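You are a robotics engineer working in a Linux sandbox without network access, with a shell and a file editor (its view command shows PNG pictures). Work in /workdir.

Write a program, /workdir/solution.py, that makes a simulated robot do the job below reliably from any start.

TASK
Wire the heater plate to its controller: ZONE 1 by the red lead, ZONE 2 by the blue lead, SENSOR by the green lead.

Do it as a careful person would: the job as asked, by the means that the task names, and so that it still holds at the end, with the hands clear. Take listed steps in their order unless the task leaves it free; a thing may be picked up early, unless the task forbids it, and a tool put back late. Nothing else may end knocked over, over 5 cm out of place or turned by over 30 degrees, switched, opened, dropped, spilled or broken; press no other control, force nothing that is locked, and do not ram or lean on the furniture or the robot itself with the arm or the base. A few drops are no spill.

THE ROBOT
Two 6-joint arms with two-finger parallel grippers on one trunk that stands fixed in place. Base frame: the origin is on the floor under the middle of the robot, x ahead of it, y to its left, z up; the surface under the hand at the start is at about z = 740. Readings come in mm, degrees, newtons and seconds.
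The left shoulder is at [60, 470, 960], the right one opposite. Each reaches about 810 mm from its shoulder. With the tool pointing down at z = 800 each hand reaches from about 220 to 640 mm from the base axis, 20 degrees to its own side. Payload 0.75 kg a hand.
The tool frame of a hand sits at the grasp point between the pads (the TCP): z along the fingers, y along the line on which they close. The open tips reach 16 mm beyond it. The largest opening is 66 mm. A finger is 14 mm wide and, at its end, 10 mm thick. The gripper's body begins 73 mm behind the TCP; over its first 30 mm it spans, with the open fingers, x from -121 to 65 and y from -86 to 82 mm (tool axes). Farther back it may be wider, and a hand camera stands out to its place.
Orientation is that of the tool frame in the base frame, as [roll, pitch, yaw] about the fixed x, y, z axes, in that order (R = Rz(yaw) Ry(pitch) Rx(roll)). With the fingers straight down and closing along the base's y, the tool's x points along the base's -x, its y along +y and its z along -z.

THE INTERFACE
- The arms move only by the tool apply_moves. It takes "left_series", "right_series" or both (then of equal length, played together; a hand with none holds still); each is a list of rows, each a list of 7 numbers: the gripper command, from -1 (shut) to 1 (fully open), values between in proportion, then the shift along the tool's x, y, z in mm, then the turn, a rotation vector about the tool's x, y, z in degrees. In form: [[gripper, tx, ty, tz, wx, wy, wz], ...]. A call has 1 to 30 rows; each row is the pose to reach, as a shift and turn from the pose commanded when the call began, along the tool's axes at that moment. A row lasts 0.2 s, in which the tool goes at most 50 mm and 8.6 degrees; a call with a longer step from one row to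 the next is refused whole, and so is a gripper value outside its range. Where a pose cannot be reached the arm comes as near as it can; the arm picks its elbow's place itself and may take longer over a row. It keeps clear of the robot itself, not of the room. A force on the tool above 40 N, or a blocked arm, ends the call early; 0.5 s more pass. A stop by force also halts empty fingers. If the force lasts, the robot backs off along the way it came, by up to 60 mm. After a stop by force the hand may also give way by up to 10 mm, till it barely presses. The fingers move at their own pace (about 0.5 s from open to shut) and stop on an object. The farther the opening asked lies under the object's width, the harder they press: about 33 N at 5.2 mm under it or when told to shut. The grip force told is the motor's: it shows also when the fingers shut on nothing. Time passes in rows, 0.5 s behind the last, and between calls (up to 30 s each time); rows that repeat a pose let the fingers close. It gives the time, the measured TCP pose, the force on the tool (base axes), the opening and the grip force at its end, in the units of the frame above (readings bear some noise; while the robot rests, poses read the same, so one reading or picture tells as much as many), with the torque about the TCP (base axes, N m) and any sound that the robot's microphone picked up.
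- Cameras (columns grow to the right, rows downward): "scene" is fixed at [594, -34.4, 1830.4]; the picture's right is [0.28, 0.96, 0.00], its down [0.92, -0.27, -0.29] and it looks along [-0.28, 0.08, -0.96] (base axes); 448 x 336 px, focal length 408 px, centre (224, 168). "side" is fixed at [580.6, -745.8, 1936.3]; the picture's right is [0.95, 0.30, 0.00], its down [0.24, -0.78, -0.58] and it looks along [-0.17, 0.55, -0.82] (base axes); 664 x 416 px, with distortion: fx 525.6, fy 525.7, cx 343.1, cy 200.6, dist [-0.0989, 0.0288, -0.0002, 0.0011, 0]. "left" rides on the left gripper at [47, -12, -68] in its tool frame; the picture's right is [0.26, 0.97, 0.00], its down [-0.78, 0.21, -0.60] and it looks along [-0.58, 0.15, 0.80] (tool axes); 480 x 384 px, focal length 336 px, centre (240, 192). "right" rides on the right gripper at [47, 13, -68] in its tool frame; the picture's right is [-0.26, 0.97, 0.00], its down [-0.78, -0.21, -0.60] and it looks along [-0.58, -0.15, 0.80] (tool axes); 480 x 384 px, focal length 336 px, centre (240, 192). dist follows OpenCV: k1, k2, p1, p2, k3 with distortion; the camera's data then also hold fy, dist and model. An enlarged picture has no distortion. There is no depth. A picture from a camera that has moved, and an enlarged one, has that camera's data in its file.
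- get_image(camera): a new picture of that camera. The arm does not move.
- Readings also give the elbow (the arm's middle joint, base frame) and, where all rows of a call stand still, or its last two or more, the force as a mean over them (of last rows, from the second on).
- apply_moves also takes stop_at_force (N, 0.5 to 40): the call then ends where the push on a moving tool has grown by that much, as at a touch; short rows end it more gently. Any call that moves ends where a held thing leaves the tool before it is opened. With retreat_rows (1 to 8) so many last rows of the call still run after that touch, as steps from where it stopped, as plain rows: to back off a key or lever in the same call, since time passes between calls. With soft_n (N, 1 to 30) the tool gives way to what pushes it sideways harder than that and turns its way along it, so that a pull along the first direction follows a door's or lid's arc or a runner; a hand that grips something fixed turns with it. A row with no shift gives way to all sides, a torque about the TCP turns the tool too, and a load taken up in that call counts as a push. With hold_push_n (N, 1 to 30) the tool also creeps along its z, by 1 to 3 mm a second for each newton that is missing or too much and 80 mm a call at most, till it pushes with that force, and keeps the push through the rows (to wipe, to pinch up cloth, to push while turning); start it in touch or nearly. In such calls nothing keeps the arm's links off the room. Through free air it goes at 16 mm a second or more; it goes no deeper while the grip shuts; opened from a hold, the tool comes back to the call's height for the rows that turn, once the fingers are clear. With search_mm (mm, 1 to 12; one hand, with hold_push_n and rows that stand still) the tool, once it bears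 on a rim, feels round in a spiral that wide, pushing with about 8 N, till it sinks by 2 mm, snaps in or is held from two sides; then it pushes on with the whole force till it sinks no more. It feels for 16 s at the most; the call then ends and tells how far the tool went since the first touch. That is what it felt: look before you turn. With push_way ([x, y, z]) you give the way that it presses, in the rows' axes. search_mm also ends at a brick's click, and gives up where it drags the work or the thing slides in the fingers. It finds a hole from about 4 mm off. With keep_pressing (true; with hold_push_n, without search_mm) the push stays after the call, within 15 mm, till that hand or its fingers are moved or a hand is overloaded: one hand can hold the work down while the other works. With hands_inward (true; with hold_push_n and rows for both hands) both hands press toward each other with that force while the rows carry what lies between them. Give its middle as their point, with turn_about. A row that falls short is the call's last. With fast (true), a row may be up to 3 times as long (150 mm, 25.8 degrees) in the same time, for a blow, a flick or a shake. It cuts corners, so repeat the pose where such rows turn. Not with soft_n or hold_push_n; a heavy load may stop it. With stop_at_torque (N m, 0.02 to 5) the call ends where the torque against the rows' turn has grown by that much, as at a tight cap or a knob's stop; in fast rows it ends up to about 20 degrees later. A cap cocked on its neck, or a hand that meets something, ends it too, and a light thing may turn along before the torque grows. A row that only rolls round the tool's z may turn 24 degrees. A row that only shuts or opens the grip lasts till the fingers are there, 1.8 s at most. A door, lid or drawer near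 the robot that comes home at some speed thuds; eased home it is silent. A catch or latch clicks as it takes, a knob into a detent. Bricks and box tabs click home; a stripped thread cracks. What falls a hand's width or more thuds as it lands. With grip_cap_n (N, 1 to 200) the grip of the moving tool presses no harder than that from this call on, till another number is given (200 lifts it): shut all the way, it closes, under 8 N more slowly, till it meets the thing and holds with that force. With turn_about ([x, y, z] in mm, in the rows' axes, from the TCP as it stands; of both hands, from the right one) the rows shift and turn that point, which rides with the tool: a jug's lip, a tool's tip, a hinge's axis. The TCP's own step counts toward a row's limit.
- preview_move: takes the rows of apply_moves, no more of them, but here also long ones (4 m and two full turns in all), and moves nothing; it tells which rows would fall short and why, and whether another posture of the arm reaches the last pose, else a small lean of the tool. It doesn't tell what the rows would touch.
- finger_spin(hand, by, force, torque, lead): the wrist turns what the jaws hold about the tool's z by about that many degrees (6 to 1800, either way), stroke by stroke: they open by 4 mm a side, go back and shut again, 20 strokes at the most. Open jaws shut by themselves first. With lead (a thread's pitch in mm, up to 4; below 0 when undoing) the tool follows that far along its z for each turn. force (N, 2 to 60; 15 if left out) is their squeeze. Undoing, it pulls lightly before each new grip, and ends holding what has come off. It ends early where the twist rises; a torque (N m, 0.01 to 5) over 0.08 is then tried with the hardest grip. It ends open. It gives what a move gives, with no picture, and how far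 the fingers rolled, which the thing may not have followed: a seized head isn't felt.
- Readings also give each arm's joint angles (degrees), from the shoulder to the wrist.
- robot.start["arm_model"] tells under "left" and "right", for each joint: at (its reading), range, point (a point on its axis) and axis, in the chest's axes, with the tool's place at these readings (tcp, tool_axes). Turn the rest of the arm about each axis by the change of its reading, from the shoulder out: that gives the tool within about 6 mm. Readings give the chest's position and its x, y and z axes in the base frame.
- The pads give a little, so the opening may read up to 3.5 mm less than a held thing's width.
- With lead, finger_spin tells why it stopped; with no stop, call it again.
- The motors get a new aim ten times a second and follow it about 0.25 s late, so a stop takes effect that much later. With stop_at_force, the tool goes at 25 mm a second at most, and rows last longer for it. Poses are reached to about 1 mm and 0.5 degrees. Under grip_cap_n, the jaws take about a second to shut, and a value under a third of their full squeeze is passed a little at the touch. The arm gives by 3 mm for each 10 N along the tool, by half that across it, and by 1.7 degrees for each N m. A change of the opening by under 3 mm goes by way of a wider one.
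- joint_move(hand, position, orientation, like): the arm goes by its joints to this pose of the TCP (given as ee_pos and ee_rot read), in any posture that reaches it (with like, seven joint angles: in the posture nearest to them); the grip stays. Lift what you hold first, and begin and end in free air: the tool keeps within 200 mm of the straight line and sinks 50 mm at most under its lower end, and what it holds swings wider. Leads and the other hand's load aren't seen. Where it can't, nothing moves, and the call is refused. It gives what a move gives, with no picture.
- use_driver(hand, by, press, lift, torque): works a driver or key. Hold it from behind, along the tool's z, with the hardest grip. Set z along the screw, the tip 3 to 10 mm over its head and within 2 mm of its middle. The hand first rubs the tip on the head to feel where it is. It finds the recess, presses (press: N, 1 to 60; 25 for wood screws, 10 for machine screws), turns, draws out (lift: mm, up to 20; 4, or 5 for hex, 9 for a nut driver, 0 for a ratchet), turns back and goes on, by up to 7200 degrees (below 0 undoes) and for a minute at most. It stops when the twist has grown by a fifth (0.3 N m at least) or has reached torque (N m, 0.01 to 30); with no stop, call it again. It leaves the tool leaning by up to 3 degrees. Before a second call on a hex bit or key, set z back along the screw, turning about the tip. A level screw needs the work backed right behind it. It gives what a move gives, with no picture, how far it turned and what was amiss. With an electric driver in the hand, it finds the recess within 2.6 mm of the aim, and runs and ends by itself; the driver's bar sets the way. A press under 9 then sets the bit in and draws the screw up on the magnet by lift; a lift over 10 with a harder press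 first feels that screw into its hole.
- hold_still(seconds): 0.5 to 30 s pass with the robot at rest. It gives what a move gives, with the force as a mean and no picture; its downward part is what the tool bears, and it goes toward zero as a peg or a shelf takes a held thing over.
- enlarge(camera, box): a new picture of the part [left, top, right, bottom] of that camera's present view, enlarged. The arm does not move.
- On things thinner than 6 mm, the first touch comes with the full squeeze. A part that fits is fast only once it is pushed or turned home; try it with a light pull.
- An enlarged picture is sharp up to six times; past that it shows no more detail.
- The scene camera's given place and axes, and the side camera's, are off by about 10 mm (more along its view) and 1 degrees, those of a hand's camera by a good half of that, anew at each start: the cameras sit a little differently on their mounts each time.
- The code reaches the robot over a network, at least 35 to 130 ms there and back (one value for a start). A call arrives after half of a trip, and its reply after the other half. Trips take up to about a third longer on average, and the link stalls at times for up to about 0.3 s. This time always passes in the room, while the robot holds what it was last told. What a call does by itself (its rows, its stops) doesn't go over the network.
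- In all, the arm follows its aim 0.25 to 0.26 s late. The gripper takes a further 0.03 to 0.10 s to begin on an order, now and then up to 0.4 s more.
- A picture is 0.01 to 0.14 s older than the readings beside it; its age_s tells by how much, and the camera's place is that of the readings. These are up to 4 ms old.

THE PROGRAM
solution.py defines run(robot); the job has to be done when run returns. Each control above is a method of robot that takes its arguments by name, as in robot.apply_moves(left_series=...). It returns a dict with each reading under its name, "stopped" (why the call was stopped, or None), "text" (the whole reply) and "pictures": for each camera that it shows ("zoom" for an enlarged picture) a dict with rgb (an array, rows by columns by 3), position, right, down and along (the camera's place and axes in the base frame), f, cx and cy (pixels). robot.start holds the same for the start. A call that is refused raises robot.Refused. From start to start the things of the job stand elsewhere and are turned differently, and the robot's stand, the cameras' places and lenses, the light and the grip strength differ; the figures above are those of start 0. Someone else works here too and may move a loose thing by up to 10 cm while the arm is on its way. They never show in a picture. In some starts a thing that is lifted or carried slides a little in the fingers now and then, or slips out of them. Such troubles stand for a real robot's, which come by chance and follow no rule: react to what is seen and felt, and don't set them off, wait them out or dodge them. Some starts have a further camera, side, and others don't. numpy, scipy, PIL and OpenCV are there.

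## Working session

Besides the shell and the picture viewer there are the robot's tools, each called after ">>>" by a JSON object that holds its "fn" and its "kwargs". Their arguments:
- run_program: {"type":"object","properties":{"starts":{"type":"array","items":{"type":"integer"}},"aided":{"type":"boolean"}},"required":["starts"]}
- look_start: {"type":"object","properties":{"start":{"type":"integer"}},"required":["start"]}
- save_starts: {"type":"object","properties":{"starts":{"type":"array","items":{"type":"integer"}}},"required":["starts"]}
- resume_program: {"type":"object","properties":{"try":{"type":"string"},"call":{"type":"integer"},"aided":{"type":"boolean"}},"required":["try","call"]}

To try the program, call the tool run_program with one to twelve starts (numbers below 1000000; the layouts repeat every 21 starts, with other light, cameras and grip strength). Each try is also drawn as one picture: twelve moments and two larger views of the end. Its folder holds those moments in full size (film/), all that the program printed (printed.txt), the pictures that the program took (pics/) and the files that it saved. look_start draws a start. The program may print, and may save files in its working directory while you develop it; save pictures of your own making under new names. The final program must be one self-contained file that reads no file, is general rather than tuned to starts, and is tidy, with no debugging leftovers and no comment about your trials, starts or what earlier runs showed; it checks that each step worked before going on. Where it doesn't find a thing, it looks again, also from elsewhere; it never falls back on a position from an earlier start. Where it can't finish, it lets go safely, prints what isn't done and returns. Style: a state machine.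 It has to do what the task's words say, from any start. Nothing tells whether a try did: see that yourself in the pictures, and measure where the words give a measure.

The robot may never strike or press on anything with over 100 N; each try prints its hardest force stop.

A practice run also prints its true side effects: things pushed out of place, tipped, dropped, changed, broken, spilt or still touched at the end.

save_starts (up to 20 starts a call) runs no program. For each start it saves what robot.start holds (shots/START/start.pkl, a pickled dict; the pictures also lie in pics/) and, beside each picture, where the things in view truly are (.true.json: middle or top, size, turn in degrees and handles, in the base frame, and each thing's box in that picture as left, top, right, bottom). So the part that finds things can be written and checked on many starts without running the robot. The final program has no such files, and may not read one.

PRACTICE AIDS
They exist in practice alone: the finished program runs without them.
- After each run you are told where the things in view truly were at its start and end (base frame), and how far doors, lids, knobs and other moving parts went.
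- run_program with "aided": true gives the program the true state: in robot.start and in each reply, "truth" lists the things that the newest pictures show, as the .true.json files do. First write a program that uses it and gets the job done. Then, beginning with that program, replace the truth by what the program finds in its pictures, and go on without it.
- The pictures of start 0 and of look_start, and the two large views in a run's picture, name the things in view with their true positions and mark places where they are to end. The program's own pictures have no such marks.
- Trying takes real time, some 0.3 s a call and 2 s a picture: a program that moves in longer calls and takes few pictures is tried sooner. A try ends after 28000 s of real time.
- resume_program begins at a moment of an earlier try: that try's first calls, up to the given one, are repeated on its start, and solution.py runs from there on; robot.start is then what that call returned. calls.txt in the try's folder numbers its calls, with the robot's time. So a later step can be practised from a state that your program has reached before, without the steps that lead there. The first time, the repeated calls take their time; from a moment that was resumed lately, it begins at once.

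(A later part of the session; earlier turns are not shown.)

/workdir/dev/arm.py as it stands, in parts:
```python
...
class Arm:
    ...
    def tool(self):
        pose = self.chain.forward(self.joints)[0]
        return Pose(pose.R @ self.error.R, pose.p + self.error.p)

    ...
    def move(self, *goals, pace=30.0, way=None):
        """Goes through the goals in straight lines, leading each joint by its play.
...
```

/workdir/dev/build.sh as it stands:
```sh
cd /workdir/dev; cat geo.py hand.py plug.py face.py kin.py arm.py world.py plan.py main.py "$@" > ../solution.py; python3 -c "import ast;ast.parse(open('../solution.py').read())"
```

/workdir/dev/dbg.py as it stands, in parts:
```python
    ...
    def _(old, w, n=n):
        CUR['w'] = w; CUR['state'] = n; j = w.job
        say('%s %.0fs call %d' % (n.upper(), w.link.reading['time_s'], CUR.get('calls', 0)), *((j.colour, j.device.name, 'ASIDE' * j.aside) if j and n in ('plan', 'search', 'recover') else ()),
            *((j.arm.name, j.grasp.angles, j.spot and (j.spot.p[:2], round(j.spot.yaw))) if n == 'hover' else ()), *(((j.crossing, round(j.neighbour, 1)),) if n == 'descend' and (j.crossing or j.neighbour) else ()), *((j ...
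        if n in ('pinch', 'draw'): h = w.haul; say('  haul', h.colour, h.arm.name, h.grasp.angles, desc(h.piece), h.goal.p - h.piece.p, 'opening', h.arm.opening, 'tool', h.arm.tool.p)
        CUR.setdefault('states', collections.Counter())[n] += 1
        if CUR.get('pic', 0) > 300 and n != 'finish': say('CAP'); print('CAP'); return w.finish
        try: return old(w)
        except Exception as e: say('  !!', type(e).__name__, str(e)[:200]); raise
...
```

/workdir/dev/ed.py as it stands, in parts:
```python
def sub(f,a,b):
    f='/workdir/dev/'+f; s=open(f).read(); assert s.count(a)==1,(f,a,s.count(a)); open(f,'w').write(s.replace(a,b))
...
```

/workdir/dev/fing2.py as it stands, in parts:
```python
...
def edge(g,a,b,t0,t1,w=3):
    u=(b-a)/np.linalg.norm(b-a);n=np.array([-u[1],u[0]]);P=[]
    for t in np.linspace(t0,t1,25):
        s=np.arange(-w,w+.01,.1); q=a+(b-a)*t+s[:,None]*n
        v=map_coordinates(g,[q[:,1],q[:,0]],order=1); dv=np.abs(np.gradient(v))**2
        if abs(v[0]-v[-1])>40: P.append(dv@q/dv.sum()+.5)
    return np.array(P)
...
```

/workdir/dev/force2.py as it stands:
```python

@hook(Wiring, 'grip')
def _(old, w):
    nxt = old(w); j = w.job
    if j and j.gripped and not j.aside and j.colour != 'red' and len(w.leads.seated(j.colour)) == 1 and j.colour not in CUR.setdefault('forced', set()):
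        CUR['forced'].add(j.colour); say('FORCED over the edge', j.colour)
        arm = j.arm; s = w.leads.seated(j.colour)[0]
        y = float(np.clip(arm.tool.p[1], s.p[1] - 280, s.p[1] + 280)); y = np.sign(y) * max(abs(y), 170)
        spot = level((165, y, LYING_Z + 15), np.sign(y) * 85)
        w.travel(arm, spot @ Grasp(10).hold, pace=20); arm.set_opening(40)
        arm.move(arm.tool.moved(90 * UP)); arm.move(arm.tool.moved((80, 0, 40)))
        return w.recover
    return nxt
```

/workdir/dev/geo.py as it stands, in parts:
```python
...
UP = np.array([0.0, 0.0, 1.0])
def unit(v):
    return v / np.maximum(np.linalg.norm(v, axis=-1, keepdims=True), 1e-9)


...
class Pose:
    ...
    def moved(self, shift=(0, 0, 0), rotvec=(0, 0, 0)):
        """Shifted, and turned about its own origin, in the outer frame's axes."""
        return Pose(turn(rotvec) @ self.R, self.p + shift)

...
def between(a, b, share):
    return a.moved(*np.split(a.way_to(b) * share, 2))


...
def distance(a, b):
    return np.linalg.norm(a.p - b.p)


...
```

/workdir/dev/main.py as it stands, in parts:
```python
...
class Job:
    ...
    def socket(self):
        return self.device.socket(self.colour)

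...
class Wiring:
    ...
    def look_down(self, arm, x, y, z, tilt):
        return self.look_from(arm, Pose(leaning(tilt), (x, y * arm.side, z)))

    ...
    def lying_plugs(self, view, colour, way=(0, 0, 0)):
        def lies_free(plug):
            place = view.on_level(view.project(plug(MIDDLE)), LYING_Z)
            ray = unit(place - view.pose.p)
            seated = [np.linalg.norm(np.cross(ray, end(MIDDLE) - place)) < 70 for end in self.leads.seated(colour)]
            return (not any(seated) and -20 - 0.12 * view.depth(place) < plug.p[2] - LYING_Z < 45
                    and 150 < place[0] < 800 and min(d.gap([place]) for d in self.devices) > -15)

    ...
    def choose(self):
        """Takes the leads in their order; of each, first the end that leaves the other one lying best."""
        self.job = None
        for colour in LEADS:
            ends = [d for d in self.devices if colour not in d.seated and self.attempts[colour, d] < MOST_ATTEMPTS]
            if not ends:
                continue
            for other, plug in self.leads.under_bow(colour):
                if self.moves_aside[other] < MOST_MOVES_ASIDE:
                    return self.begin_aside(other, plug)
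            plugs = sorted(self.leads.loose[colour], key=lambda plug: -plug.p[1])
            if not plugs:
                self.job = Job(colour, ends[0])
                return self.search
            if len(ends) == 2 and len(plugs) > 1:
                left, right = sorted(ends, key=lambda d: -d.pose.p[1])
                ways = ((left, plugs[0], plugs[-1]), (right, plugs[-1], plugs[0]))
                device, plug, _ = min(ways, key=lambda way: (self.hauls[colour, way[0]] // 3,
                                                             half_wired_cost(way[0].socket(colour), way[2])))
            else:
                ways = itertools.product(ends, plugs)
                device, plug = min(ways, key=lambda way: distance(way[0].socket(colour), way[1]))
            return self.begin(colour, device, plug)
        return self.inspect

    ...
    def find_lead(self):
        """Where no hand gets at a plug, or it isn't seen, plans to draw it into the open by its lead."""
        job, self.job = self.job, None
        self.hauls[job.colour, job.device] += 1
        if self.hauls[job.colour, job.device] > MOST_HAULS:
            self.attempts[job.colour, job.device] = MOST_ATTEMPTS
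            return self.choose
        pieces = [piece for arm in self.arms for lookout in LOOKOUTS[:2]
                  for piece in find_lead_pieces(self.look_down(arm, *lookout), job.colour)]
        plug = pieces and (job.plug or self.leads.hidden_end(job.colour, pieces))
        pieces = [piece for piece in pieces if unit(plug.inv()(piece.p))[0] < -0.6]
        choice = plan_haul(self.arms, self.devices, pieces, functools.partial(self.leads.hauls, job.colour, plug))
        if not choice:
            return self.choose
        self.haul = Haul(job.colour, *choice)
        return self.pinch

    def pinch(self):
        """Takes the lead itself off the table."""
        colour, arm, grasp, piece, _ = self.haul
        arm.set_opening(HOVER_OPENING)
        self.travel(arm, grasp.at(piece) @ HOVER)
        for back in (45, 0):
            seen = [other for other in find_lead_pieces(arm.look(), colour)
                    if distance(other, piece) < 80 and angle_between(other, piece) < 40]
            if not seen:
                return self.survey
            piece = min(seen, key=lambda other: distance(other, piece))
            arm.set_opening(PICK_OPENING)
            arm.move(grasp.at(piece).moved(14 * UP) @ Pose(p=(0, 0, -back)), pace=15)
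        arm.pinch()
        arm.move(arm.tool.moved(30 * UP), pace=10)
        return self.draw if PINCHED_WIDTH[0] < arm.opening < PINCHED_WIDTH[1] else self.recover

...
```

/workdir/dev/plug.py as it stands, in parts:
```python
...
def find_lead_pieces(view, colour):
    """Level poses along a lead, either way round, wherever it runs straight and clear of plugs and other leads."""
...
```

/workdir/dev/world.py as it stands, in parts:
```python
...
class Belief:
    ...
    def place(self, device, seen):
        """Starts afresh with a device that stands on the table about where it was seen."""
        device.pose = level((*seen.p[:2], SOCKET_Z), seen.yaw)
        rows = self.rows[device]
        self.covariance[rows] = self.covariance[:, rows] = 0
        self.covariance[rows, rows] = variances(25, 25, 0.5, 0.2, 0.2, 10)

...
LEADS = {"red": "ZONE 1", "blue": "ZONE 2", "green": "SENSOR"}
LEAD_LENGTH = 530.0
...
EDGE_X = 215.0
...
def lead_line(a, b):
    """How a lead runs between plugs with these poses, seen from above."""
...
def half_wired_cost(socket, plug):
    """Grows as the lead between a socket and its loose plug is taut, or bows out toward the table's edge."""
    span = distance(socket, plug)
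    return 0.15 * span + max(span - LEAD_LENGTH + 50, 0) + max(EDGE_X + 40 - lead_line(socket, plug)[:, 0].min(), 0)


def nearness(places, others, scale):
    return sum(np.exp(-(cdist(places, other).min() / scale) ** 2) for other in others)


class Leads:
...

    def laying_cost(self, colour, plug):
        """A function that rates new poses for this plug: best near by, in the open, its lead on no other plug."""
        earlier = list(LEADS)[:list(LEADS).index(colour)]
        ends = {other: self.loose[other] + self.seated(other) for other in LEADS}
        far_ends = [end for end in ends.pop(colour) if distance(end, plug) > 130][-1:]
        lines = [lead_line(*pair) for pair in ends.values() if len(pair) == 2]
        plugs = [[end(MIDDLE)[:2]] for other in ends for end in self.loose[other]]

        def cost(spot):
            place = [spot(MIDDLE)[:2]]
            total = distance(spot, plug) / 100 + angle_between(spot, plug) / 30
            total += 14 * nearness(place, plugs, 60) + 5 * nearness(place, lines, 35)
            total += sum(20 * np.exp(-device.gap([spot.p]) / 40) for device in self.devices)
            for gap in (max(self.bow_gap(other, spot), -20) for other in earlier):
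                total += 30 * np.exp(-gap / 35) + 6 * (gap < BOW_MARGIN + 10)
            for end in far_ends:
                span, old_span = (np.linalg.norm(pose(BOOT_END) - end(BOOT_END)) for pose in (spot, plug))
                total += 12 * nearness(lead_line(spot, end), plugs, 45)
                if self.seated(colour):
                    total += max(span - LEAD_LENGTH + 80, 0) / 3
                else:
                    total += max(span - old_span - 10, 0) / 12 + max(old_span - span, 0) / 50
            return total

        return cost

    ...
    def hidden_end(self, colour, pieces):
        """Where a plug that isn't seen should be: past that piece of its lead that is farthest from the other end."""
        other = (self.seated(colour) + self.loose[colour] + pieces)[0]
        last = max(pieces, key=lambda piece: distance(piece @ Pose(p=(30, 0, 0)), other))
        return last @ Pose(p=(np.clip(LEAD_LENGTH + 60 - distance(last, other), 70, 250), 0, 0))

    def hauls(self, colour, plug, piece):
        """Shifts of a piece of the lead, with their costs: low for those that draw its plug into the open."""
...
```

```bash
cd /workdir/dev; cat geo.py; cat edge.py; cat tl.py; cat an.py; cat seg.sh; ls /workdir; ls /workdir/* -d | head -60
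```

```text
"""Wires the heater plate to its controller with the red, the blue and the green lead.

The hand cameras find the devices' faces, read their labels and find the plugs. Each plug is taken by
its barrel, steered into its socket by sight and pushed till it snaps home; then it is checked by sight.
Lengths are in mm, angles in degrees and forces in N.
"""
import collections
import contextlib
import copy
import functools
import itertools

import cv2
import numpy as np
from scipy.ndimage import gaussian_filter1d, map_coordinates
from scipy.spatial.distance import cdist
from scipy.spatial.transform import Rotation


# Geometry and pictures

TABLE_Z = 740.0
UP = np.array([0.0, 0.0, 1.0])


def unit(v):
    return v / np.maximum(np.linalg.norm(v, axis=-1, keepdims=True), 1e-9)


def turn(rotvec):
    return Rotation.from_rotvec(rotvec, degrees=True).as_matrix()


def turn_of(matrix):
    return Rotation.from_matrix(matrix).as_rotvec(degrees=True)


class Pose:
    """A rigid transform: rotation R and place p."""

    def __init__(self, R=None, p=(0, 0, 0)):
        self.R = np.eye(3) if R is None else np.array(R, float)
        self.p = np.array(p, float)

    def __matmul__(self, other):
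        return Pose(self.R @ other.R, self(other.p))

    def __call__(self, points):
        return np.asarray(points, float) @ self.R.T + self.p

    def inv(self):
        return Pose(self.R.T, -self.R.T @ self.p)

    def moved(self, shift=(0, 0, 0), rotvec=(0, 0, 0)):
        """Shifted, and turned about its own origin, in the outer frame's axes."""
        return Pose(turn(rotvec) @ self.R, self.p + shift)

    def way_to(self, other):
        """The shift and turn with which moved gives the other pose."""
        return np.r_[other.p - self.p, turn_of(other.R @ self.R.T)]

    @property
    def yaw(self):
        return np.degrees(np.arctan2(self.R[1, 0], self.R[0, 0]))


def level(place, yaw):
    return Pose(turn([0, 0, yaw]), place)


def between(a, b, share):
    return a.moved(*np.split(a.way_to(b) * share, 2))


def steps(a, b, mm, degrees):
    """Poses from a to b, no farther apart than that."""
    shift, rotvec = np.split(a.way_to(b), 2)
    count = int(np.ceil(max(np.linalg.norm(shift) / mm, np.linalg.norm(rotvec) / degrees, 1)))
    return [between(a, b, (k + 1) / count) for k in range(count)]


def distance(a, b):
    return np.linalg.norm(a.p - b.p)


def angle_between(a, b):
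    """Degrees between the x axes of two poses."""
    return np.degrees(np.arccos(np.clip(a.R[:, 0] @ b.R[:, 0], -1, 1)))


def unrolled(pose, up):
    """The pose turned about its x until its z is nearest to up."""
    left = unit(np.cross(up, pose.R[:, 0]))
    return Pose(np.c_[pose.R[:, 0], left, np.cross(pose.R[:, 0], left)], pose.p)


class View:
    """A picture together with the pose of its camera."""

    def __init__(self, picture, pose):
        self.picture = picture
        self.rgb = picture["rgb"].astype(np.float32)
        self.grey = self.rgb.mean(2)
        self.f = picture["f"]
        self.centre = np.array([picture["cx"], picture["cy"]]) - 0.5
        self.pose = pose
        self.hidden = np.zeros(self.grey.shape, bool)

    def project(self, points):
        q = (np.asarray(points, float) - self.pose.p) @ self.pose.R
        return q[..., :2] / np.maximum(q[..., 2:], 1.0) * self.f + self.centre

    def depth(self, points):
        return (np.asarray(points, float) - self.pose.p) @ self.pose.R[:, 2]

    def ray(self, pixels):
        q = (np.asarray(pixels, float) - self.centre) / self.f
        return np.concatenate([q, np.ones_like(q[..., :1])], -1) @ self.pose.R.T

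    def on_level(self, pixels, z):
        ray = self.ray(pixels)
        return self.pose.p + ray * (z - self.pose.p[2]) / np.minimum(ray[..., 2:], -1e-3)

    def sees(self, pixels, hidden=None):
        rows, cols = self.grey.shape
        x, y = np.moveaxis(np.round(pixels).astype(int), -1, 0)
        inside = (x >= 1) & (x < cols - 1) & (y >= 1) & (y < rows - 1)
        hidden = self.hidden if hidden is None else hidden
        return inside & ~hidden[y.clip(0, rows - 1), x.clip(0, cols - 1)]


def sample(image, pixels):
    return map_coordinates(image, [pixels[..., 1], pixels[..., 0]], order=1, mode="nearest")


def edge_offsets(image, pixels, normals, reach, polarity):
    """How far along each normal the best edge lies, and its step in value.

    A polarity of 1 asks for a rise along the normal, -1 for a fall, 0 for either.
    """
    span = np.arange(-reach - 2, reach + 2.01, 0.5)
    profile = sample(image, pixels[:, None] + span[:, None] * normals[:, None])
    slope = gaussian_filter1d(profile, 1.6, axis=1, order=1, mode="nearest") * 6
    polarity = np.broadcast_to(polarity, len(pixels))[:, None]
    slope = np.where(polarity == 0, np.abs(slope), slope * polarity)
    peak = (slope[:, 1:-1] >= slope[:, :-2]) & (slope[:, 1:-1] > slope[:, 2:])
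    liked = slope[:, 1:-1] * peak * np.exp(-0.5 * (span[1:-1] / (reach + 1)) ** 2)
    liked[:, :3] = liked[:, -3:] = 0
    best = liked.argmax(1) + 1
    rows = np.arange(len(pixels))
    a, b, c = slope[rows, best - 1], slope[rows, best], slope[rows, best + 1]
    fine = np.clip(0.5 * (a - c) / np.minimum(a - 2 * b + c, -1e-6), -0.5, 0.5)
    return span[best] + 0.5 * fine, np.where(liked.max(1) > 0, b, 0)


def variances(*spread):
    return np.diag(np.square(np.array(spread, float)))


def fit_pose(pose, match, prior, covariance, reaches, noise=1.0):
    """Moves a model until its outline lies on the edges found by match(pose, reach).

    match yields (view, model points, image normals, edge pixels). The prior's covariance is
    in mm along and degrees about the outer axes; noise is an edge's error in pixels. Returns
    the pose, its covariance and the number of edge points that agree with it.
    """
    weight = np.linalg.inv(covariance)
    info, agreeing = weight, 0
    for reach in reaches:
        matches = [m for m in match(pose, reach) if len(m[1])]
        for scale in (reach, 0.5 * reach, max(0.25 * reach, 0.6), max(0.15 * reach, 0.5)):
            off = pose.way_to(prior)
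            info, pull, agreeing = weight.copy(), weight @ off, 0
            for view, points, normals, found in matches:
                world = pose(points)
                pixels = view.project(world)
                miss = ((found - pixels) * normals).sum(1)
                along = np.c_[view.f * normals, -((pixels - view.centre) * normals).sum(1)]
                push = (along / view.depth(world)[:, None]) @ view.pose.R.T
                jacobian = np.c_[push, np.radians(np.cross(world - pose.p, push))]
                trust = 1.0 / (1 + (miss / scale) ** 2) ** 2 / max(scale, noise) ** 2
                info += jacobian.T @ (jacobian * trust[:, None])
                pull += jacobian.T @ (miss * trust)
                agreeing += int((np.abs(miss) < 1.0).sum())
            step = np.linalg.solve(info, pull)
            pose = pose.moved(step[:3], step[3:])
    return pose, np.linalg.inv(info), agreeing


def line_points(a, b, count):
    a, b = np.array(a, float), np.array(b, float)
    share = (np.arange(count)[:, None] + 0.5) / count
    return a + (b - a) * share, np.tile(unit(b - a), (count, 1))


def image_normals(view, world, tangents, outward):
    """Pixels of outline points, and unit normals there on the side of outward."""
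    pixels = view.project(world)
    along = unit(view.project(world + 0.1 * tangents) - pixels)
    normals = np.c_[-along[:, 1], along[:, 0]]
    side = ((view.project(world + 0.1 * outward) - pixels) * normals).sum(1)
    return pixels, normals * np.where(side < 0, -1, 1)[:, None]


def fill_hull(mask, pixels):
    hull = cv2.convexHull(np.round(np.clip(pixels, -4000, 4000)).astype(np.int32))
    cv2.fillConvexPoly(mask, hull, 1)


def grown(mask, by):
    disc = cv2.getStructuringElement(cv2.MORPH_ELLIPSE, (2 * by + 1, 2 * by + 1))
    return cv2.dilate(mask.astype(np.uint8), disc) > 0
"""least x of each lead in the survey pictures: edge.py 023 024"""
from tl import *
import os
ds=[d for r in sys.argv[1:] for d in glob.glob(f'/workdir/runs/{r}*') if os.path.exists(d+'/log.pkl')]
for d in sorted(ds,key=lambda d:int(d.split('start')[1])%21):
    L=[a for k,h,a in pickle.load(open(d+'/log.pkl','rb')) if k=='pic']
    out={c:[] for c in TINTS}; last=-5
    for a in L:
        if a['state']=='survey':
            tool=Pose(*a['tool']); v=View(a['picture'],tool@Pose(*a['mount'])); v.hidden=finger_mask(v,tool,a['opening'])
            for c in TINTS:
                if a['n']>last+1: out[c].append(999)
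                P=v.on_level(np.argwhere(colour_mask(v,c)&~v.hidden&(tint(v,c)>25))[:,::-1],744)
                P=P[(P[:,0]>150)&(P[:,0]<600)&(np.abs(P[:,1])<480)]
                if len(P)>40: out[c][-1]=min(out[c][-1],int(np.sort(P[:,0])[20]+3))
            last=a['n']
    print('%2d'%(int(d.split('start')[1])%21),os.path.basename(d),' '.join(f'{c[0]}{v}' for c,v in out.items() if min(v)<262))
# offline helpers
import pickle, sys, glob, json
sys.path.insert(0,'/workdir/dev')
for f in ('geo','hand','plug','face','kin'):
    try: exec(compile(open(f'/workdir/dev/{f}.py').read(),f'/workdir/dev/{f}.py','exec'))
    except FileNotFoundError: pass
from mont import mont
np.set_printoptions(precision=2, suppress=True, linewidth=200)
def campose(P):
    R=np.array([P['right'],P['down'],P['along']]).T
    return Pose(Rotation.from_matrix(R).as_matrix(),P['position'])
def toolpose(st,h): return Pose(Rotation.from_euler('xyz',st[h+'_ee_rot'],degrees=True).as_matrix(),st[h+'_ee_pos'])
def loadlog(n): return pickle.load(open(sorted(glob.glob(f'/workdir/runs/{n}*/log.pkl'),key=len)[0],'rb'))
def dots(im,px,c,s=1):
    for p in px:
        if abs(p).max()<3000: cv2.circle(im,tuple(int(v) for v in np.round(((p+.5)*s-.5)*16)),12,c,-1,cv2.LINE_AA,4)
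def draw_plug(im,v,pose,s=1):
    for o,c in ((BARREL,(255,255,0)),(BOOT,(0,255,255)),(PIN,(255,0,255))):
        dots(im,v.project(pose(silhouette(v,pose,o,50)[0])),c,s)
MODEL0=json.loads([l for l in open('/workdir/runs/003_start0/printed.txt') if l.startswith('{"left"')][0])
CH={h:Chain(MODEL0[h],Pose(p=(0,0,960))) for h in MODEL0}
def joints(r,h): return np.delete(np.array(r[h+'_joint angles']),2)
"""anomalies of runs: an.py 017"""
import sys,glob,re
for f in sorted(glob.glob(f'/workdir/runs/{sys.argv[1]}*/log.txt')):
    out=[];job='';last=None
    L=[re.sub(r' +',' ',l.rstrip()).replace('[ ','[').replace('heater plate','H').replace('controller','C') for l in open(f)]
    pic=0;st='';prev=''
    for l in L:
        m=re.match(r' #(\d+)',l)
        if m: pic=int(m.group(1))
        if re.match('[A-Z_]+ ',l): prev,st=st,l.split()[0]
        if l.startswith('PLAN'):
            j=' '.join(l.split()[4:])
            if j!=job: job=j; out.append(f'\n  [{j} #{pic+1}]')
        if l.startswith(('SEARCH','SET_DOWN','RECOVER','CAP','Traceback','FIND_LEAD','DRAW')): out.append(f'{st}@{pic}')
        elif l.startswith('DESCEND') and '(' in l: out.append('wedge@%d'%pic)
        elif l.startswith('PUSH'): out.append('push')
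        elif l.startswith('HOVER'): out.append('h('+' '.join(l.split()[4:9]).replace('[','').replace(']','').replace('left','L').replace('right','R')+')')
        elif l.startswith('CHOOSE') and prev=='LOCATE': out.append('NOTLOCATED@%d'%pic)
        elif ' False' in l and 'face' not in l: out.append(f'{l.split()[1]}?{st.lower()}@{pic}')
        elif l.startswith(' heard'):
            if 'thud' in l: out.append('THUD')
            if 'stopped' in l or 'left the' in l: out.append(('F40' if 'force' in l else 'SLIP' if 'held' in l or 'left the' in l else 'STOP:'+l[:90])+':'+st.lower())
            if 'snap' in l: out.append('snap')
        elif l.startswith(' width') and not 15<float(l.split()[1])<20: out.append('W'+l.split()[1])
    print(f.split('/')[-2],' '.join(out))
#!/bin/sh
cat /workdir/runs/$1/log.txt | sed -E 's/ +/ /g; s/\[ /[/g; s/heater plate/H/; s/controller/C/; s/ True//; s/ err .*(off)/ \1/; s/ err .*$//; s/array//; s/np.float64//; s/ call [0-9]+//' | cut -c1-140 | sed -n "/#$2 /,/#$3 /p" | grep -v -E "^LOCATE|^CHOOSE|!!|^RELEASE|^VERIFY|^PLAN|^DESCEND [0-9]+s$|^GRIP"
dev
pics
runs
shots
solution.py
start0
/workdir/dev
/workdir/pics
/workdir/runs
/workdir/shots
/workdir/solution.py
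/workdir/start0
```

```bash
cd /workdir/dev; sh build.sh; diff final_v1.py ../solution.py; ls ../runs | tail -30 | tr '\n' ' '
```

```text
436a437,445
> def neighbour_offset(view, plug, colour):
>     """How far to the plug's left another lead's plug lies, if it is close beside it; else 0."""
>     thickness = cv2.distanceTransform(lead_mask(view, colour).astype(np.uint8), cv2.DIST_L2, 5)
>     spine = np.argwhere(thickness > 8 * view.f / view.depth(plug.p))[:, ::-1]
>     x, y, _ = plug.inv()(view.on_level(spine, plug.p[2])).T
>     offsets = y[(x > -30) & (x < -2) & (np.abs(y) < 34)]
>     return np.median(offsets) if len(offsets) else 0.0
> 
> 
923a933
> EDGE_X = 215.0
938a949,954
> def half_wired_cost(socket, plug):
>     """Grows as the lead between a socket and its loose plug is taut, or bows out toward the table's edge."""
>     span = distance(socket, plug)
>     return 0.15 * span + max(span - LEAD_LENGTH + 50, 0) + max(EDGE_X + 40 - lead_line(socket, plug)[:, 0].min(), 0)
> 
> 
1018a1035
>         at_risk = [end for end in self.loose[colour] if distance(end, plug) > 130 and end.p[0] < EDGE_X + 150]
1026c1043,1045
<             yield cost(end) + length / 30 + (outside + taut + max(60 - distance(end, plug), 0)) / 3, shift
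---
>             shoved = sum(max(distance(piece, other) - distance(spot, other) - 30, 0) for other in at_risk)
>             faults = outside + taut + shoved + max(EDGE_X + 100 - spot.p[0], 0) + max(60 - distance(end, plug), 0)
>             yield cost(end) + length / 30 + faults / 3, shift
1253c1272
<         self.roll = self.plans = self.pushes = self.bumps = 0
---
>         self.roll = self.neighbour = self.plans = self.pushes = self.bumps = 0
1486c1505
<         """Takes the leads in their order; of each, first the end that leaves the other one slack."""
---
>         """Takes the leads in their order; of each, first the end that leaves the other one lying best."""
1503c1522
<                                                              distance(way[0].socket(colour), way[2])))
---
>                                                              half_wired_cost(way[0].socket(colour), way[2])))
1564c1583,1584
<         job.crossing = crossing_lead(view, job.plug, job.colour)
---
>         job.neighbour = neighbour_offset(view, job.plug, job.colour)
>         job.crossing = None if job.neighbour else crossing_lead(view, job.plug, job.colour)
1573c1593,1596
<         """Goes down by steps. Past a crossing lead the fingers go shut, so that it can't get between them."""
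---
>         """Goes down by steps, so that nothing else gets between the fingers.
> 
>         Past a crossing lead they go shut. Beside another plug, one finger goes into the gap and pushes that away.
>         """
1578a1602,1604
>         elif job.neighbour:
>             beside = (job.neighbour - np.sign(job.neighbour) * (PICK_OPENING + 2)) / 2
>             stages = [(beside, back, rise, PICK_OPENING) for back, rise in ((-25, 14), (0, 24), (0, 17), (0, 4))]
1613c1639,1641
<             return self.find_lead
---
>             job.held = None
>             job.failed.append((arm, job.grasp))
>             return self.plan
024_start19 024_start2 024_start3 024_start4 024_start8 024_start9 025_start15 025_start21 025_start24 025_start27 025_start29 025_start8 026_start100 026_start101 026_start102 026_start103 026_start104 026_start105 026_start106 026_start107 026_start108 026_start109 026_start110 026_start111 028_start102 029_start102 030_start17 030_start18 030_start2 030_start9 
```

```bash
cd /workdir/dev; mkdir -p bak6; cp geo.py hand.py plug.py face.py kin.py arm.py world.py plan.py main.py bak6/; python3 - <<'E'
from ed import *
between('world.py','def half_wired_cost(socket','def nearness','')
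sub('world.py','''    def laying_cost(self, colour, plug):''','''    def half_wired_cost(self, colour, socket, plug):
        """Grows as the lead from a socket to its loose plug is taut, or would shove other leads to the table's edge."""
        span, bow = distance(socket, plug), max(EDGE_X + 40 - lead_line(socket, plug)[:, 0].min(), 0)
        others_loose = any(self.loose[other] for other in LEADS if other != colour)
        return 0.15 * span + max(span - LEAD_LENGTH + 50, 0) + bow * others_loose

    def laying_cost(self, colour, plug):''')
sub('main.py','''                device, plug, _ = min(ways, key=lambda way: (self.hauls[colour, way[0]] // 3,
                                                             half_wired_cost(way[0].socket(colour), way[2])))''',
'''                device, plug, _ = min(ways, key=lambda way: (
                    self.hauls[colour, way[0]] // 3, self.leads.half_wired_cost(colour, way[0].socket(colour), way[2])))''')
sub('world.py','np.clip(LEAD_LENGTH + 60 - distance(last, other), 70, 250)','np.clip(LEAD_LENGTH + 40 - distance(last, other), 70, 400)')
sub('world.py','faults = outside + taut + shoved','faults = outside + 4 * taut + shoved')
sub('main.py','and 150 < place[0] < 800','and EDGE_X - 5 < place[0] < 800')
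sub('main.py','''                  for piece in find_lead_pieces(self.look_down(arm, *lookout), job.colour)]''','''                  for piece in find_lead_pieces(self.look_down(arm, *lookout), job.colour) if piece.p[0] > EDGE_X + 20]''')
sub('main.py','''        colour, arm, grasp, piece, _ = self.haul''','''        colour, arm, grasp, piece, goal = self.haul''')
sub('main.py','''        arm.move(arm.tool.moved(30 * UP), pace=10)''','''        arm.move(arm.tool.moved(30 * UP + 30 * unit(goal.p - arm.tool.p)), pace=10)''')
E
sh build.sh dbg.py force2.py; awk 'length>120' geo.py hand.py plug.py face.py kin.py arm.py world.py plan.py main.py; python3 an.py 030 | cut -c1-400 | tail -40
```

```text
030_start17 
  [blue C ASIDE #12] h(L 22 0 0 0) SET_DOWN@17 
  [red C #22] h(L 22 0 0 0) held?grip@27 RECOVER@27 SLIP:recover RECOVER@27 h(L 22 0 0 0) push snap 
  [red H #44] h(R 28 16 0 0) push snap 
  [green C ASIDE #58] h(L 34 0 0 0) SET_DOWN@63 
  [blue C #68] h(L 22 0 0 0) push snap 
  [blue H #79] h(R 34 0 12 0) W39.2 RECOVER@84 SEARCH@92 FIND_LEAD@101 SEARCH@101 socket?inspect@120 socket?inspect@121 socket?inspect@122 socket?inspect@123 socket?inspect@123 socket?inspect@124 socket?inspect@124 socket?inspect@125 socket?inspect@125 SEARCH@125 FIND_LEAD@139 DRAW@139 SEARCH@153 socket?inspect@168 socket?inspect@169 socket?inspect@170 socket?inspect@171 socket?inspect@171 socket?
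030_start18 
  [blue C ASIDE #12] h(L 22 0 0 0) SET_DOWN@17 
  [red C #22] h(L 28 0 0 0) THUD SLIP:carry RECOVER@27 h(L 28 0 0 0) held?grip@37 RECOVER@37 SLIP:recover RECOVER@37 h(L 28 0 0 0) push snap 
  [red H #54] h(R 28 0 0 0) push snap 
  [blue H #68] h(R 34 0 0 0) push snap 
  [blue C #80] h(L 28 0 0 0) W38.3 RECOVER@85 SEARCH@93 socket?inspect@108 socket?inspect@109 socket?inspect@110 socket?inspect@111 socket?inspect@111 socket?inspect@112 socket?inspect@112 socket?inspect@113 socket?inspect@113 SEARCH@113 FIND_LEAD@127 DRAW@127 FIND_LEAD@137 DRAW@137 h(L 28 0 0 0) SET_DOWN@153 SLIP:set_down RECOVER@153 h(L 28 0 0 0) push snap 
  [green H #172] h(R 16 0 -12 0) push snap 
  [green C #183] h(L 16 0 0 0) W37.7 RECOVER@188 SEARCH@196 socket?inspect@212 socket?inspect@213 socket?inspect@214 SEARCH@214 FIND_LEAD@228 DRAW@228 SEARCH@242 socket?inspect@258 socket?inspect@259 socket?inspect@260 SEARCH@260 FIND_LEAD@274 DRAW@274 h(R 22 0 0 0) SET_DOWN@290 h(R 22 0 0 0) SET_DOWN@296 h(R 16 0 0 0) GRIP@302
030_start2 
  [red H #12] h(R 16 0 0 0) push snap 
  [red C #22] h(L 34 0 0 0) push snap 
  [blue C #36] h(L 28 0 0 0) push snap 
  [blue H #46] h(R 34 0 0 0) W38.6 RECOVER@51 FIND_LEAD@55 SEARCH@55 FIND_LEAD@68 SEARCH@68 FIND_LEAD@81 SEARCH@81 FIND_LEAD@94 SEARCH@94 FIND_LEAD@107 SEARCH@107 FIND_LEAD@120 
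  [green C #121] h(L 22 0 12 0) SET_DOWN@126 h(L 22 0 0 0) held?grip@132 RECOVER@132 SLIP:recover RECOVER@132 
  [green H #137] h(R 22 0 -12 0) push snap 
  [green C #147] h(L 22 0 0 0) W39.7 RECOVER@152 SEARCH@160 socket?inspect@175 socket?inspect@176 socket?inspect@177 socket?inspect@178 socket?inspect@179 socket?inspect@180 SEARCH@180 FIND_LEAD@194 DRAW@194 F40:draw RECOVER@194 FIND_LEAD@204 SEARCH@204 socket?inspect@223 socket?inspect@224 socket?inspect@225 socket?inspect@226 socket?inspect@227 socket?inspect@228 SEARCH@228 FIND_LEAD@242 SEARCH@
030_start9 
  [red H #12] h(R 16 0 12 180) SET_DOWN@17 h(R 22 0 0 0) 
  [blue H ASIDE #20] h(R 34 0 0 0) SET_DOWN@25 
  [blue C ASIDE #30] h(L 22 0 0 0) SET_DOWN@35 
  [red H #40] h(R 22 0 0 0) push snap 
  [red C #51] h(L 45 0 0 0) push snap 
  [blue C #66] h(L 28 0 0 0) push snap 
  [blue H #76] h(R 28 0 0 0) W38.3 RECOVER@81 h(R 40 16 0 0) SET_DOWN@92 h(R 22 0 -12 0) held?grip@98 RECOVER@98 SLIP:recover RECOVER@98 h(R 22 0 -12 0) push snap 
  [green C #118] h(L 16 0 12 0) push snap 
  [green H #129] h(R 16 -16 0 0) W37.3 RECOVER@134 SEARCH@142 socket?inspect@158 socket?inspect@159 socket?inspect@160 SEARCH@160 FIND_LEAD@169 SEARCH@169 FIND_LEAD@187 DRAW@187 SEARCH@201 socket?inspect@219 socket?inspect@220 socket?inspect@221 SEARCH@221 FIND_LEAD@235 DRAW@235 h(L 28 16 0 0) SET_DOWN@251 THUD h(R 28 0 0 0) wedge@253 F40:carry RECOVER@260 SET_DOWN@260 F40:set_down RECOVER@260 h(L
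  [blue C #292] h(L 28 0 0 0) push snap SEARCH@300 CHOOSE@308
```

```bash
cd /workdir/dev; sed -i "s/CUR.get('pic', 0) > 300/CUR.get('pic', 0) > CUR.get('cap', 300)/" dbg.py; echo "CUR['cap'] = 460" >> force2.py; sh build.sh dbg.py force2.py
```

```text
(no output)
```

>>> {"fn": "run_program", "kwargs": {"starts": [2,9,17,18], "aided": true}}

```text
start 2: the program ran to its end; ended at 1845 s after 1145 calls; force stops 0; side effects: none; picture: runs/031_start2/film.png
truly, at the start (base frame, mm): red lead middle [427.0, -19.0, 744.0]; red plug middle [454.0, 255.0, 749.0], turned -37.0 degrees; red plug middle [479.0, -290.0, 749.0], turned -137.0 degrees; blue lead middle [337.0, 50.0, 744.0]; blue plug middle [377.0, 323.0, 749.0], turned -40.0 degrees; blue plug middle [377.0, -223.0, 749.0], turned -140.0 degrees; green lead middle [248.0, 80.0, 744.0]; green plug middle [285.0, 353.0, 749.0], turned -40.0 degrees; green plug middle [290.0, -192.0, 749.0], turned -139.0 degrees; heat controller middle [634.0, 228.0, 805.0], turned -85.0 degrees; heater plate middle [583.0, -44.0, 781.0], turned -86.0 degrees
truly, at the end (base frame, mm): red lead middle [394.0, 86.0, 759.0]; red plug middle [538.0, 282.0, 785.0], turned -85.0 degrees; red plug middle [461.0, -114.0, 785.0], turned -87.0 degrees; blue lead middle [356.0, 126.0, 763.0]; blue plug middle [542.0, 221.0, 784.0], turned -86.0 degrees; blue plug middle [453.0, 10.0, 785.0], turned -86.0 degrees; green lead middle [266.0, -49.0, 714.0]; green plug middle [179.0, -50.0, 482.0], turned 166.0 degrees; green plug middle [456.0, -51.0, 785.0], turned -88.0 degrees; heat controller middle [634.0, 228.0, 805.0], turned -85.0 degrees
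CAP
Not done: the green lead isn't in SENSOR of the controller.
pics 464 {'search': 16, 'hover': 8, 'grip': 8, 'set_down': 1, 'push': 6, 'recover': 2, 'find_lead': 8, 'draw': 1, 'inspect': 9}

start 9: the program ran to its end; ended at 1766 s after 1152 calls; force stops 0; side effects: none; picture: runs/031_start9/film.png
truly, at the start (base frame, mm): red lead middle [449.0, -63.0, 745.0]; red plug middle [452.0, 217.0, 749.0], turned -31.0 degrees; red plug middle [533.0, -321.0, 749.0], turned -131.0 degrees; blue lead middle [337.0, -50.0, 744.0]; blue plug middle [377.0, 223.0, 749.0], turned -40.0 degrees; blue plug middle [377.0, -323.0, 749.0], turned -140.0 degrees; green lead middle [234.0, -28.0, 744.0]; green plug middle [267.0, 245.0, 749.0], turned -39.0 degrees; green plug middle [279.0, -300.0, 749.0], turned -139.0 degrees; heat controller middle [585.0, 116.0, 805.0], turned -80.0 degrees; heater plate middle [578.0, -148.0, 781.0], turned -92.0 degrees
truly, at the end (base frame, mm): red lead middle [400.0, 24.0, 773.0]; red plug middle [506.0, 240.0, 785.0], turned -107.0 degrees; red plug middle [449.0, -205.0, 785.0], turned -93.0 degrees; blue lead middle [259.0, -39.0, 707.0]; blue plug middle [454.0, -82.0, 785.0], turned -91.0 degrees; blue plug middle [184.0, -41.0, 472.0], turned 78.0 degrees; green lead middle [266.0, -18.0, 744.0]; green plug middle [306.0, 257.0, 749.0], turned -35.0 degrees; green plug middle [276.0, -295.0, 749.0], turned -148.0 degrees; heat controller middle [575.0, 153.0, 805.0], turned -108.0 degrees; heater plate middle [578.0, -148.0, 781.0], turned -92.0 degrees
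CAP
Not done: the blue lead isn't in ZONE 2 of the controller.
Not done: the green lead isn't in SENSOR of the controller.
Not done: the green lead isn't in SENSOR of the heater plate.
pics 462 {'search': 15, 'hover': 8, 'grip': 8, 'set_down': 3, 'push': 6, 'recover': 1, 'find_lead': 8, 'draw': 3, 'inspect': 8}

start 17: the program ran to its end; ended at 1283 s after 829 calls; force stops 1, the hardest at 40 N; side effects: none; picture: runs/031_start17/film.png
truly, at the start (base frame, mm): red lead middle [354.0, 174.0, 744.0]; red plug middle [346.0, 449.0, 749.0], turned -30.0 degrees; red plug middle [439.0, -89.0, 749.0], turned -130.0 degrees; blue lead middle [434.0, -75.0, 747.0]; blue plug middle [434.0, 202.0, 749.0], turned -31.0 degrees; blue plug middle [523.0, -336.0, 749.0], turned -131.0 degrees; green lead middle [292.0, 77.0, 744.0]; green plug middle [364.0, 343.0, 750.0], turned -47.0 degrees; green plug middle [298.0, -198.0, 749.0], turned -147.0 degrees; heater plate middle [603.0, -70.0, 781.0], turned -90.0 degrees; heat controller middle [616.0, 195.0, 805.0], turned -93.0 degrees
truly, at the end (base frame, mm): red lead middle [400.0, 81.0, 758.0]; red plug middle [531.0, 268.0, 784.0], turned -96.0 degrees; red plug middle [476.0, -130.0, 784.0], turned -91.0 degrees; blue lead middle [367.0, 143.0, 771.0]; blue plug middle [525.0, 206.0, 784.0], turned -96.0 degrees; blue plug middle [477.0, -7.0, 785.0], turned -90.0 degrees; green lead middle [354.0, 50.0, 762.0]; green plug middle [519.0, 145.0, 785.0], turned -95.0 degrees; green plug middle [476.0, -69.0, 785.0], turned -90.0 degrees; heat controller middle [616.0, 198.0, 805.0], turned -95.0 degrees
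pics 302 {'search': 7, 'hover': 12, 'grip': 12, 'set_down': 4, 'push': 7, 'recover': 3, 'find_lead': 5, 'draw': 2, 'inspect': 4}

start 18: the program ran to its end; ended at 1486 s after 919 calls; force stops 0; side effects: none; picture: runs/031_start18/film.png
truly, at the start (base frame, mm): red lead middle [367.0, 127.0, 744.0]; red plug middle [446.0, 391.0, 749.0], turned -49.0 degrees; red plug middle [366.0, -149.0, 749.0], turned -149.0 degrees; blue lead middle [397.0, -72.0, 744.0]; blue plug middle [441.0, 200.0, 749.0], turned -41.0 degrees; blue plug middle [432.0, -345.0, 749.0], turned -141.0 degrees; green lead middle [243.0, -11.0, 744.0]; green plug middle [299.0, 259.0, 749.0], turned -44.0 degrees; green plug middle [265.0, -286.0, 749.0], turned -144.0 degrees; heater plate middle [676.0, -158.0, 781.0], turned -97.0 degrees
truly, at the end (base frame, mm): red lead middle [469.0, 28.0, 770.0]; red plug middle [560.0, 226.0, 784.0], turned -108.0 degrees; red plug middle [544.0, -204.0, 785.0], turned -97.0 degrees; blue lead middle [489.0, 108.0, 772.0]; blue plug middle [539.0, 168.0, 785.0], turned 73.0 degrees; blue plug middle [558.0, -81.0, 784.0], turned -96.0 degrees; green lead middle [405.0, 3.0, 771.0]; green plug middle [519.0, 109.0, 784.0], turned -110.0 degrees; green plug middle [551.0, -142.0, 785.0], turned 83.0 degrees; heat controller middle [626.0, 138.0, 805.0], turned -109.0 degrees
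pics 336 {'search': 9, 'hover': 11, 'grip': 11, 'set_down': 3, 'push': 6, 'recover': 3, 'find_lead': 5, 'draw': 5, 'inspect': 5}
```

```bash
cd /workdir/dev; for r in 031_start2 031_start9; do echo == $r; grep -n -E "FIND_LEAD|PINCH|DRAW|haul|FORCED|heard" ../runs/$r/log.txt | sed -n '/FORCED/,$p' | cut -c1-170 | head -50; done
```

```text
== 031_start2
147:FORCED over the edge blue
148:  heard None stopped in row 13 (right hand): the held thing left the tool; the commanded pose is now th
218:  heard snap 
262:  heard snap 
283:FORCED over the edge green
285:  heard thud 
341:FIND_LEAD 577s call 396
342:PINCH 592s call 406
343:  haul green right [16  0  0  0] [298.3 -58.3 749.5] y-3.6 t0.0 [51.8  1.1 10.4] opening 66.3 tool [ 278.  -121.9 1092.3]
345:DRAW 618s call 416
346:  haul green right [16  0  0  0] [298.3 -58.3 749.5] y-3.6 t0.0 [51.8  1.1 10.4] opening 3.5 tool [327.1 -53.5 783.5]
401:FIND_LEAD 761s call 506
402:PINCH 776s call 516
403:  haul green right [28  0  0  0] [254.6 -66.7 749.5] y163.6 t0.0 [ 277.9 -223.7   10.4] opening 65.9 tool [ 277.9 -122.  1093.3]
458:FIND_LEAD 929s call 608
459:PINCH 944s call 618
460:  haul green right [28  0  0  0] [255.  -64.6 749.5] y164.4 t0.0 [ 278.  -223.4   10.4] opening 66.0 tool [ 276.9 -121.5 1093.4]
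515:FIND_LEAD 1100s call 710
516:PINCH 1115s call 720
517:  haul green right [28  0  0  0] [255.6 -64.  749.5] y164.7 t0.0 [ 278.  -223.4   10.4] opening 65.6 tool [ 276.1 -121.1 1096.5]
572:FIND_LEAD 1275s call 812
573:PINCH 1290s call 822
574:  haul green right [28  0  0  0] [255.1 -63.9 749.5] y163.7 t0.0 [ 277.9 -223.7   10.4] opening 65.6 tool [ 277.1 -121.3 1092.5]
629:FIND_LEAD 1446s call 914
703:FIND_LEAD 1592s call 1008
704:PINCH 1607s call 1018
705:  haul green right [28  0  0  0] [255.1 -65.2 749.5] y164.0 t0.0 [ 278.  -223.6   10.4] opening 65.7 tool [ 276.4 -121.4 1093.8]
764:FIND_LEAD 1773s call 1110
765:PINCH 1788s call 1120
766:  haul green right [28  0  0  0] [255.1 -65.5 749.5] y164.2 t0.0 [ 278.  -223.5   10.4] opening 65.9 tool [ 277.6 -121.  1094.1]
== 031_start9
170:FORCED over the edge blue
233:FIND_LEAD 421s call 283
234:PINCH 434s call 292
235:  haul blue left [4 0 0 0] [262.8  72.7 749.5] y-0.2 t0.0 [ 95.  190.6   9.5] opening 66.1 tool [ 301.   381.9 1002.6]
237:DRAW 461s call 303
238:  haul blue left [4 0 0 0] [262.8  72.7 749.5] y-0.2 t0.0 [ 95.  190.6   9.5] opening 3.9 tool [278.1  97.8 790.4]
261:FIND_LEAD 527s call 345
262:PINCH 540s call 354
263:  haul blue left [4 0 0 0] [262.5 140.8 749.5] y-25.7 t0.0 [156.5 301.    9.5] opening 65.8 tool [303.4 381.  999.8]
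265:DRAW 562s call 365
266:  haul blue left [4 0 0 0] [262.5 140.8 749.5] y-25.7 t0.0 [156.5 301.    9.5] opening 4.0 tool [279.5 189.3 789.8]
267:  heard pop 
342:  heard snap 
463:FIND_LEAD 906s call 604
464:PINCH 921s call 614
465:  haul blue right [16  0  0  0] [302.8 -44.8 749.5] y-8.0 t0.0 [104.1  47.   10.4] opening 66.1 tool [ 273.6 -121.4 1092.4]
467:DRAW 941s call 624
468:  haul blue right [16  0  0  0] [302.8 -44.8 749.5] y-8.0 t0.0 [104.1  47.   10.4] opening 3.8 tool [325.6 -41.  789.7]
529:FIND_LEAD 1088s call 718
530:PINCH 1103s call 728
531:  haul blue left [28  0  0  0] [256.5 -19.1 749.5] y-160.2 t-0.0 [116.7  89.7  10.4] opening 66.1 tool [300.1 377.6 997.3]
592:FIND_LEAD 1256s call 827
593:PINCH 1271s call 837
594:  haul blue left [28  0  0  0] [255.7 -17.4 749.5] y-159.6 t-0.0 [116.7  89.9  10.4] opening 66.1 tool [300.3 377.2 995.6]
655:FIND_LEAD 1421s call 933
656:PINCH 1436s call 943
657:  haul blue left [28  0  0  0] [256.3 -18.6 749.5] y-160.1 t-0.0 [116.7  89.8  10.4] opening 66.1 tool [301.  378.1 997.9]
718:FIND_LEAD 1589s call 1042
719:PINCH 1604s call 1052
720:  haul blue left [28  0  0  0] [250.8 -21.8 749.5] y-163.0 t-0.0 [117.   88.9  10.4] opening 65.9 tool [300.5 376.9 996.4]
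781:FIND_LEAD 1763s call 1151
```

```bash
cd /workdir/dev; sed -n 341,348p ../runs/031_start2/log.txt | cut -c1-200;  sed -n 401,410p ../runs/031_start2/log.txt | cut -c1-200; sed -n 255,270p ../runs/031_start9/log.txt | cut -c1-200; cat pics.py
```

```text
FIND_LEAD 577s call 396
PINCH 592s call 406
  haul green right [16  0  0  0] [298.3 -58.3 749.5] y-3.6 t0.0 [51.8  1.1 10.4] opening 66.3 tool [ 278.  -121.9 1092.3]
  pinched 4.0 [-6.9, -13.5, 9.0] [305.3, -55.1, 755.7] time_s: 616.0 | left_ee_pos: [302.4, 372.7, 994.1] | left_ee_rot: [-177.7, -0.1, -178.6] | left_wrist_force: [-2.1, 1.0, 0.9] | left_mean force: 
DRAW 618s call 416
  haul green right [16  0  0  0] [298.3 -58.3 749.5] y-3.6 t0.0 [51.8  1.1 10.4] opening 3.5 tool [327.1 -53.5 783.5]
SURVEY 625s call 419
  #143 loose {}
FIND_LEAD 761s call 506
PINCH 776s call 516
  haul green right [28  0  0  0] [254.6 -66.7 749.5] y163.6 t0.0 [ 277.9 -223.7   10.4] opening 65.9 tool [ 277.9 -122.  1093.3]
SURVEY 792s call 520
  #188 loose {}
  #189 loose {}
  #190 loose {}
  #191 loose {}
  #192 loose {}
  #193 loose {}
  #124 loose {}
  #125 loose {'g': [(294, -311, -47)]}
  #126 loose {'g': [(278, 257, 51)]}
  #127 loose {'b': [(209, 185, 97)], 'g': [(280, 259, 51)]}
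CHOOSE 527s call 345
PLAN 527s call 345 blue heater plate 
FIND_LEAD 527s call 345
PINCH 540s call 354
  haul blue left [4 0 0 0] [262.5 140.8 749.5] y-25.7 t0.0 [156.5 301.    9.5] opening 65.8 tool [303.4 381.  999.8]
  pinched 4.0 [0.0, -1.7, 8.5] [260.1, 161.0, 756.8] time_s: 559.5 | left_ee_pos: [260.1, 161.0, 756.8] | left_ee_rot: [-179.8, 3.8, 167.6] | left_wrist_force: [0.0, -1.7, 8.5] | left_mean force: [-0.
DRAW 562s call 365
  haul blue left [4 0 0 0] [262.5 140.8 749.5] y-25.7 t0.0 [156.5 301.    9.5] opening 4.0 tool [279.5 189.3 789.8]
  heard pop 
SURVEY 572s call 369
  #134 loose {'r': [(552, 248, -16)], 'g': [(280, 259, 51)]}
  #135 loose {'r': [(546, 226, -17)], 'b': [(418, 313, -9)], 'g': [(278, 258, 51)]}
import sys; from tl import *
L=loadlog(sys.argv[1]); pics={d['n']:(h,d) for k,h,d in L if k=='pic'}
want=[]
for a in sys.argv[3:]:
    if '-' in a: lo,hi=a.split('-'); want+=range(int(lo),int(hi)+1)
    else: want.append(int(a))
want=[n for n in want if n in pics]
mont([(255*(pics[n][1]['picture']['rgb']/255.)**0.8).astype(np.uint8) for n in want],int(sys.argv[2]),'/workdir/dev/v.png',['%d %s %s'%(n,pics[n][0],pics[n][1]['state']) for n in want])
```

```bash
cd /workdir/dev; python3 pics.py 031_start2 3 139-142 186 187
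```

```text
(no output)
```

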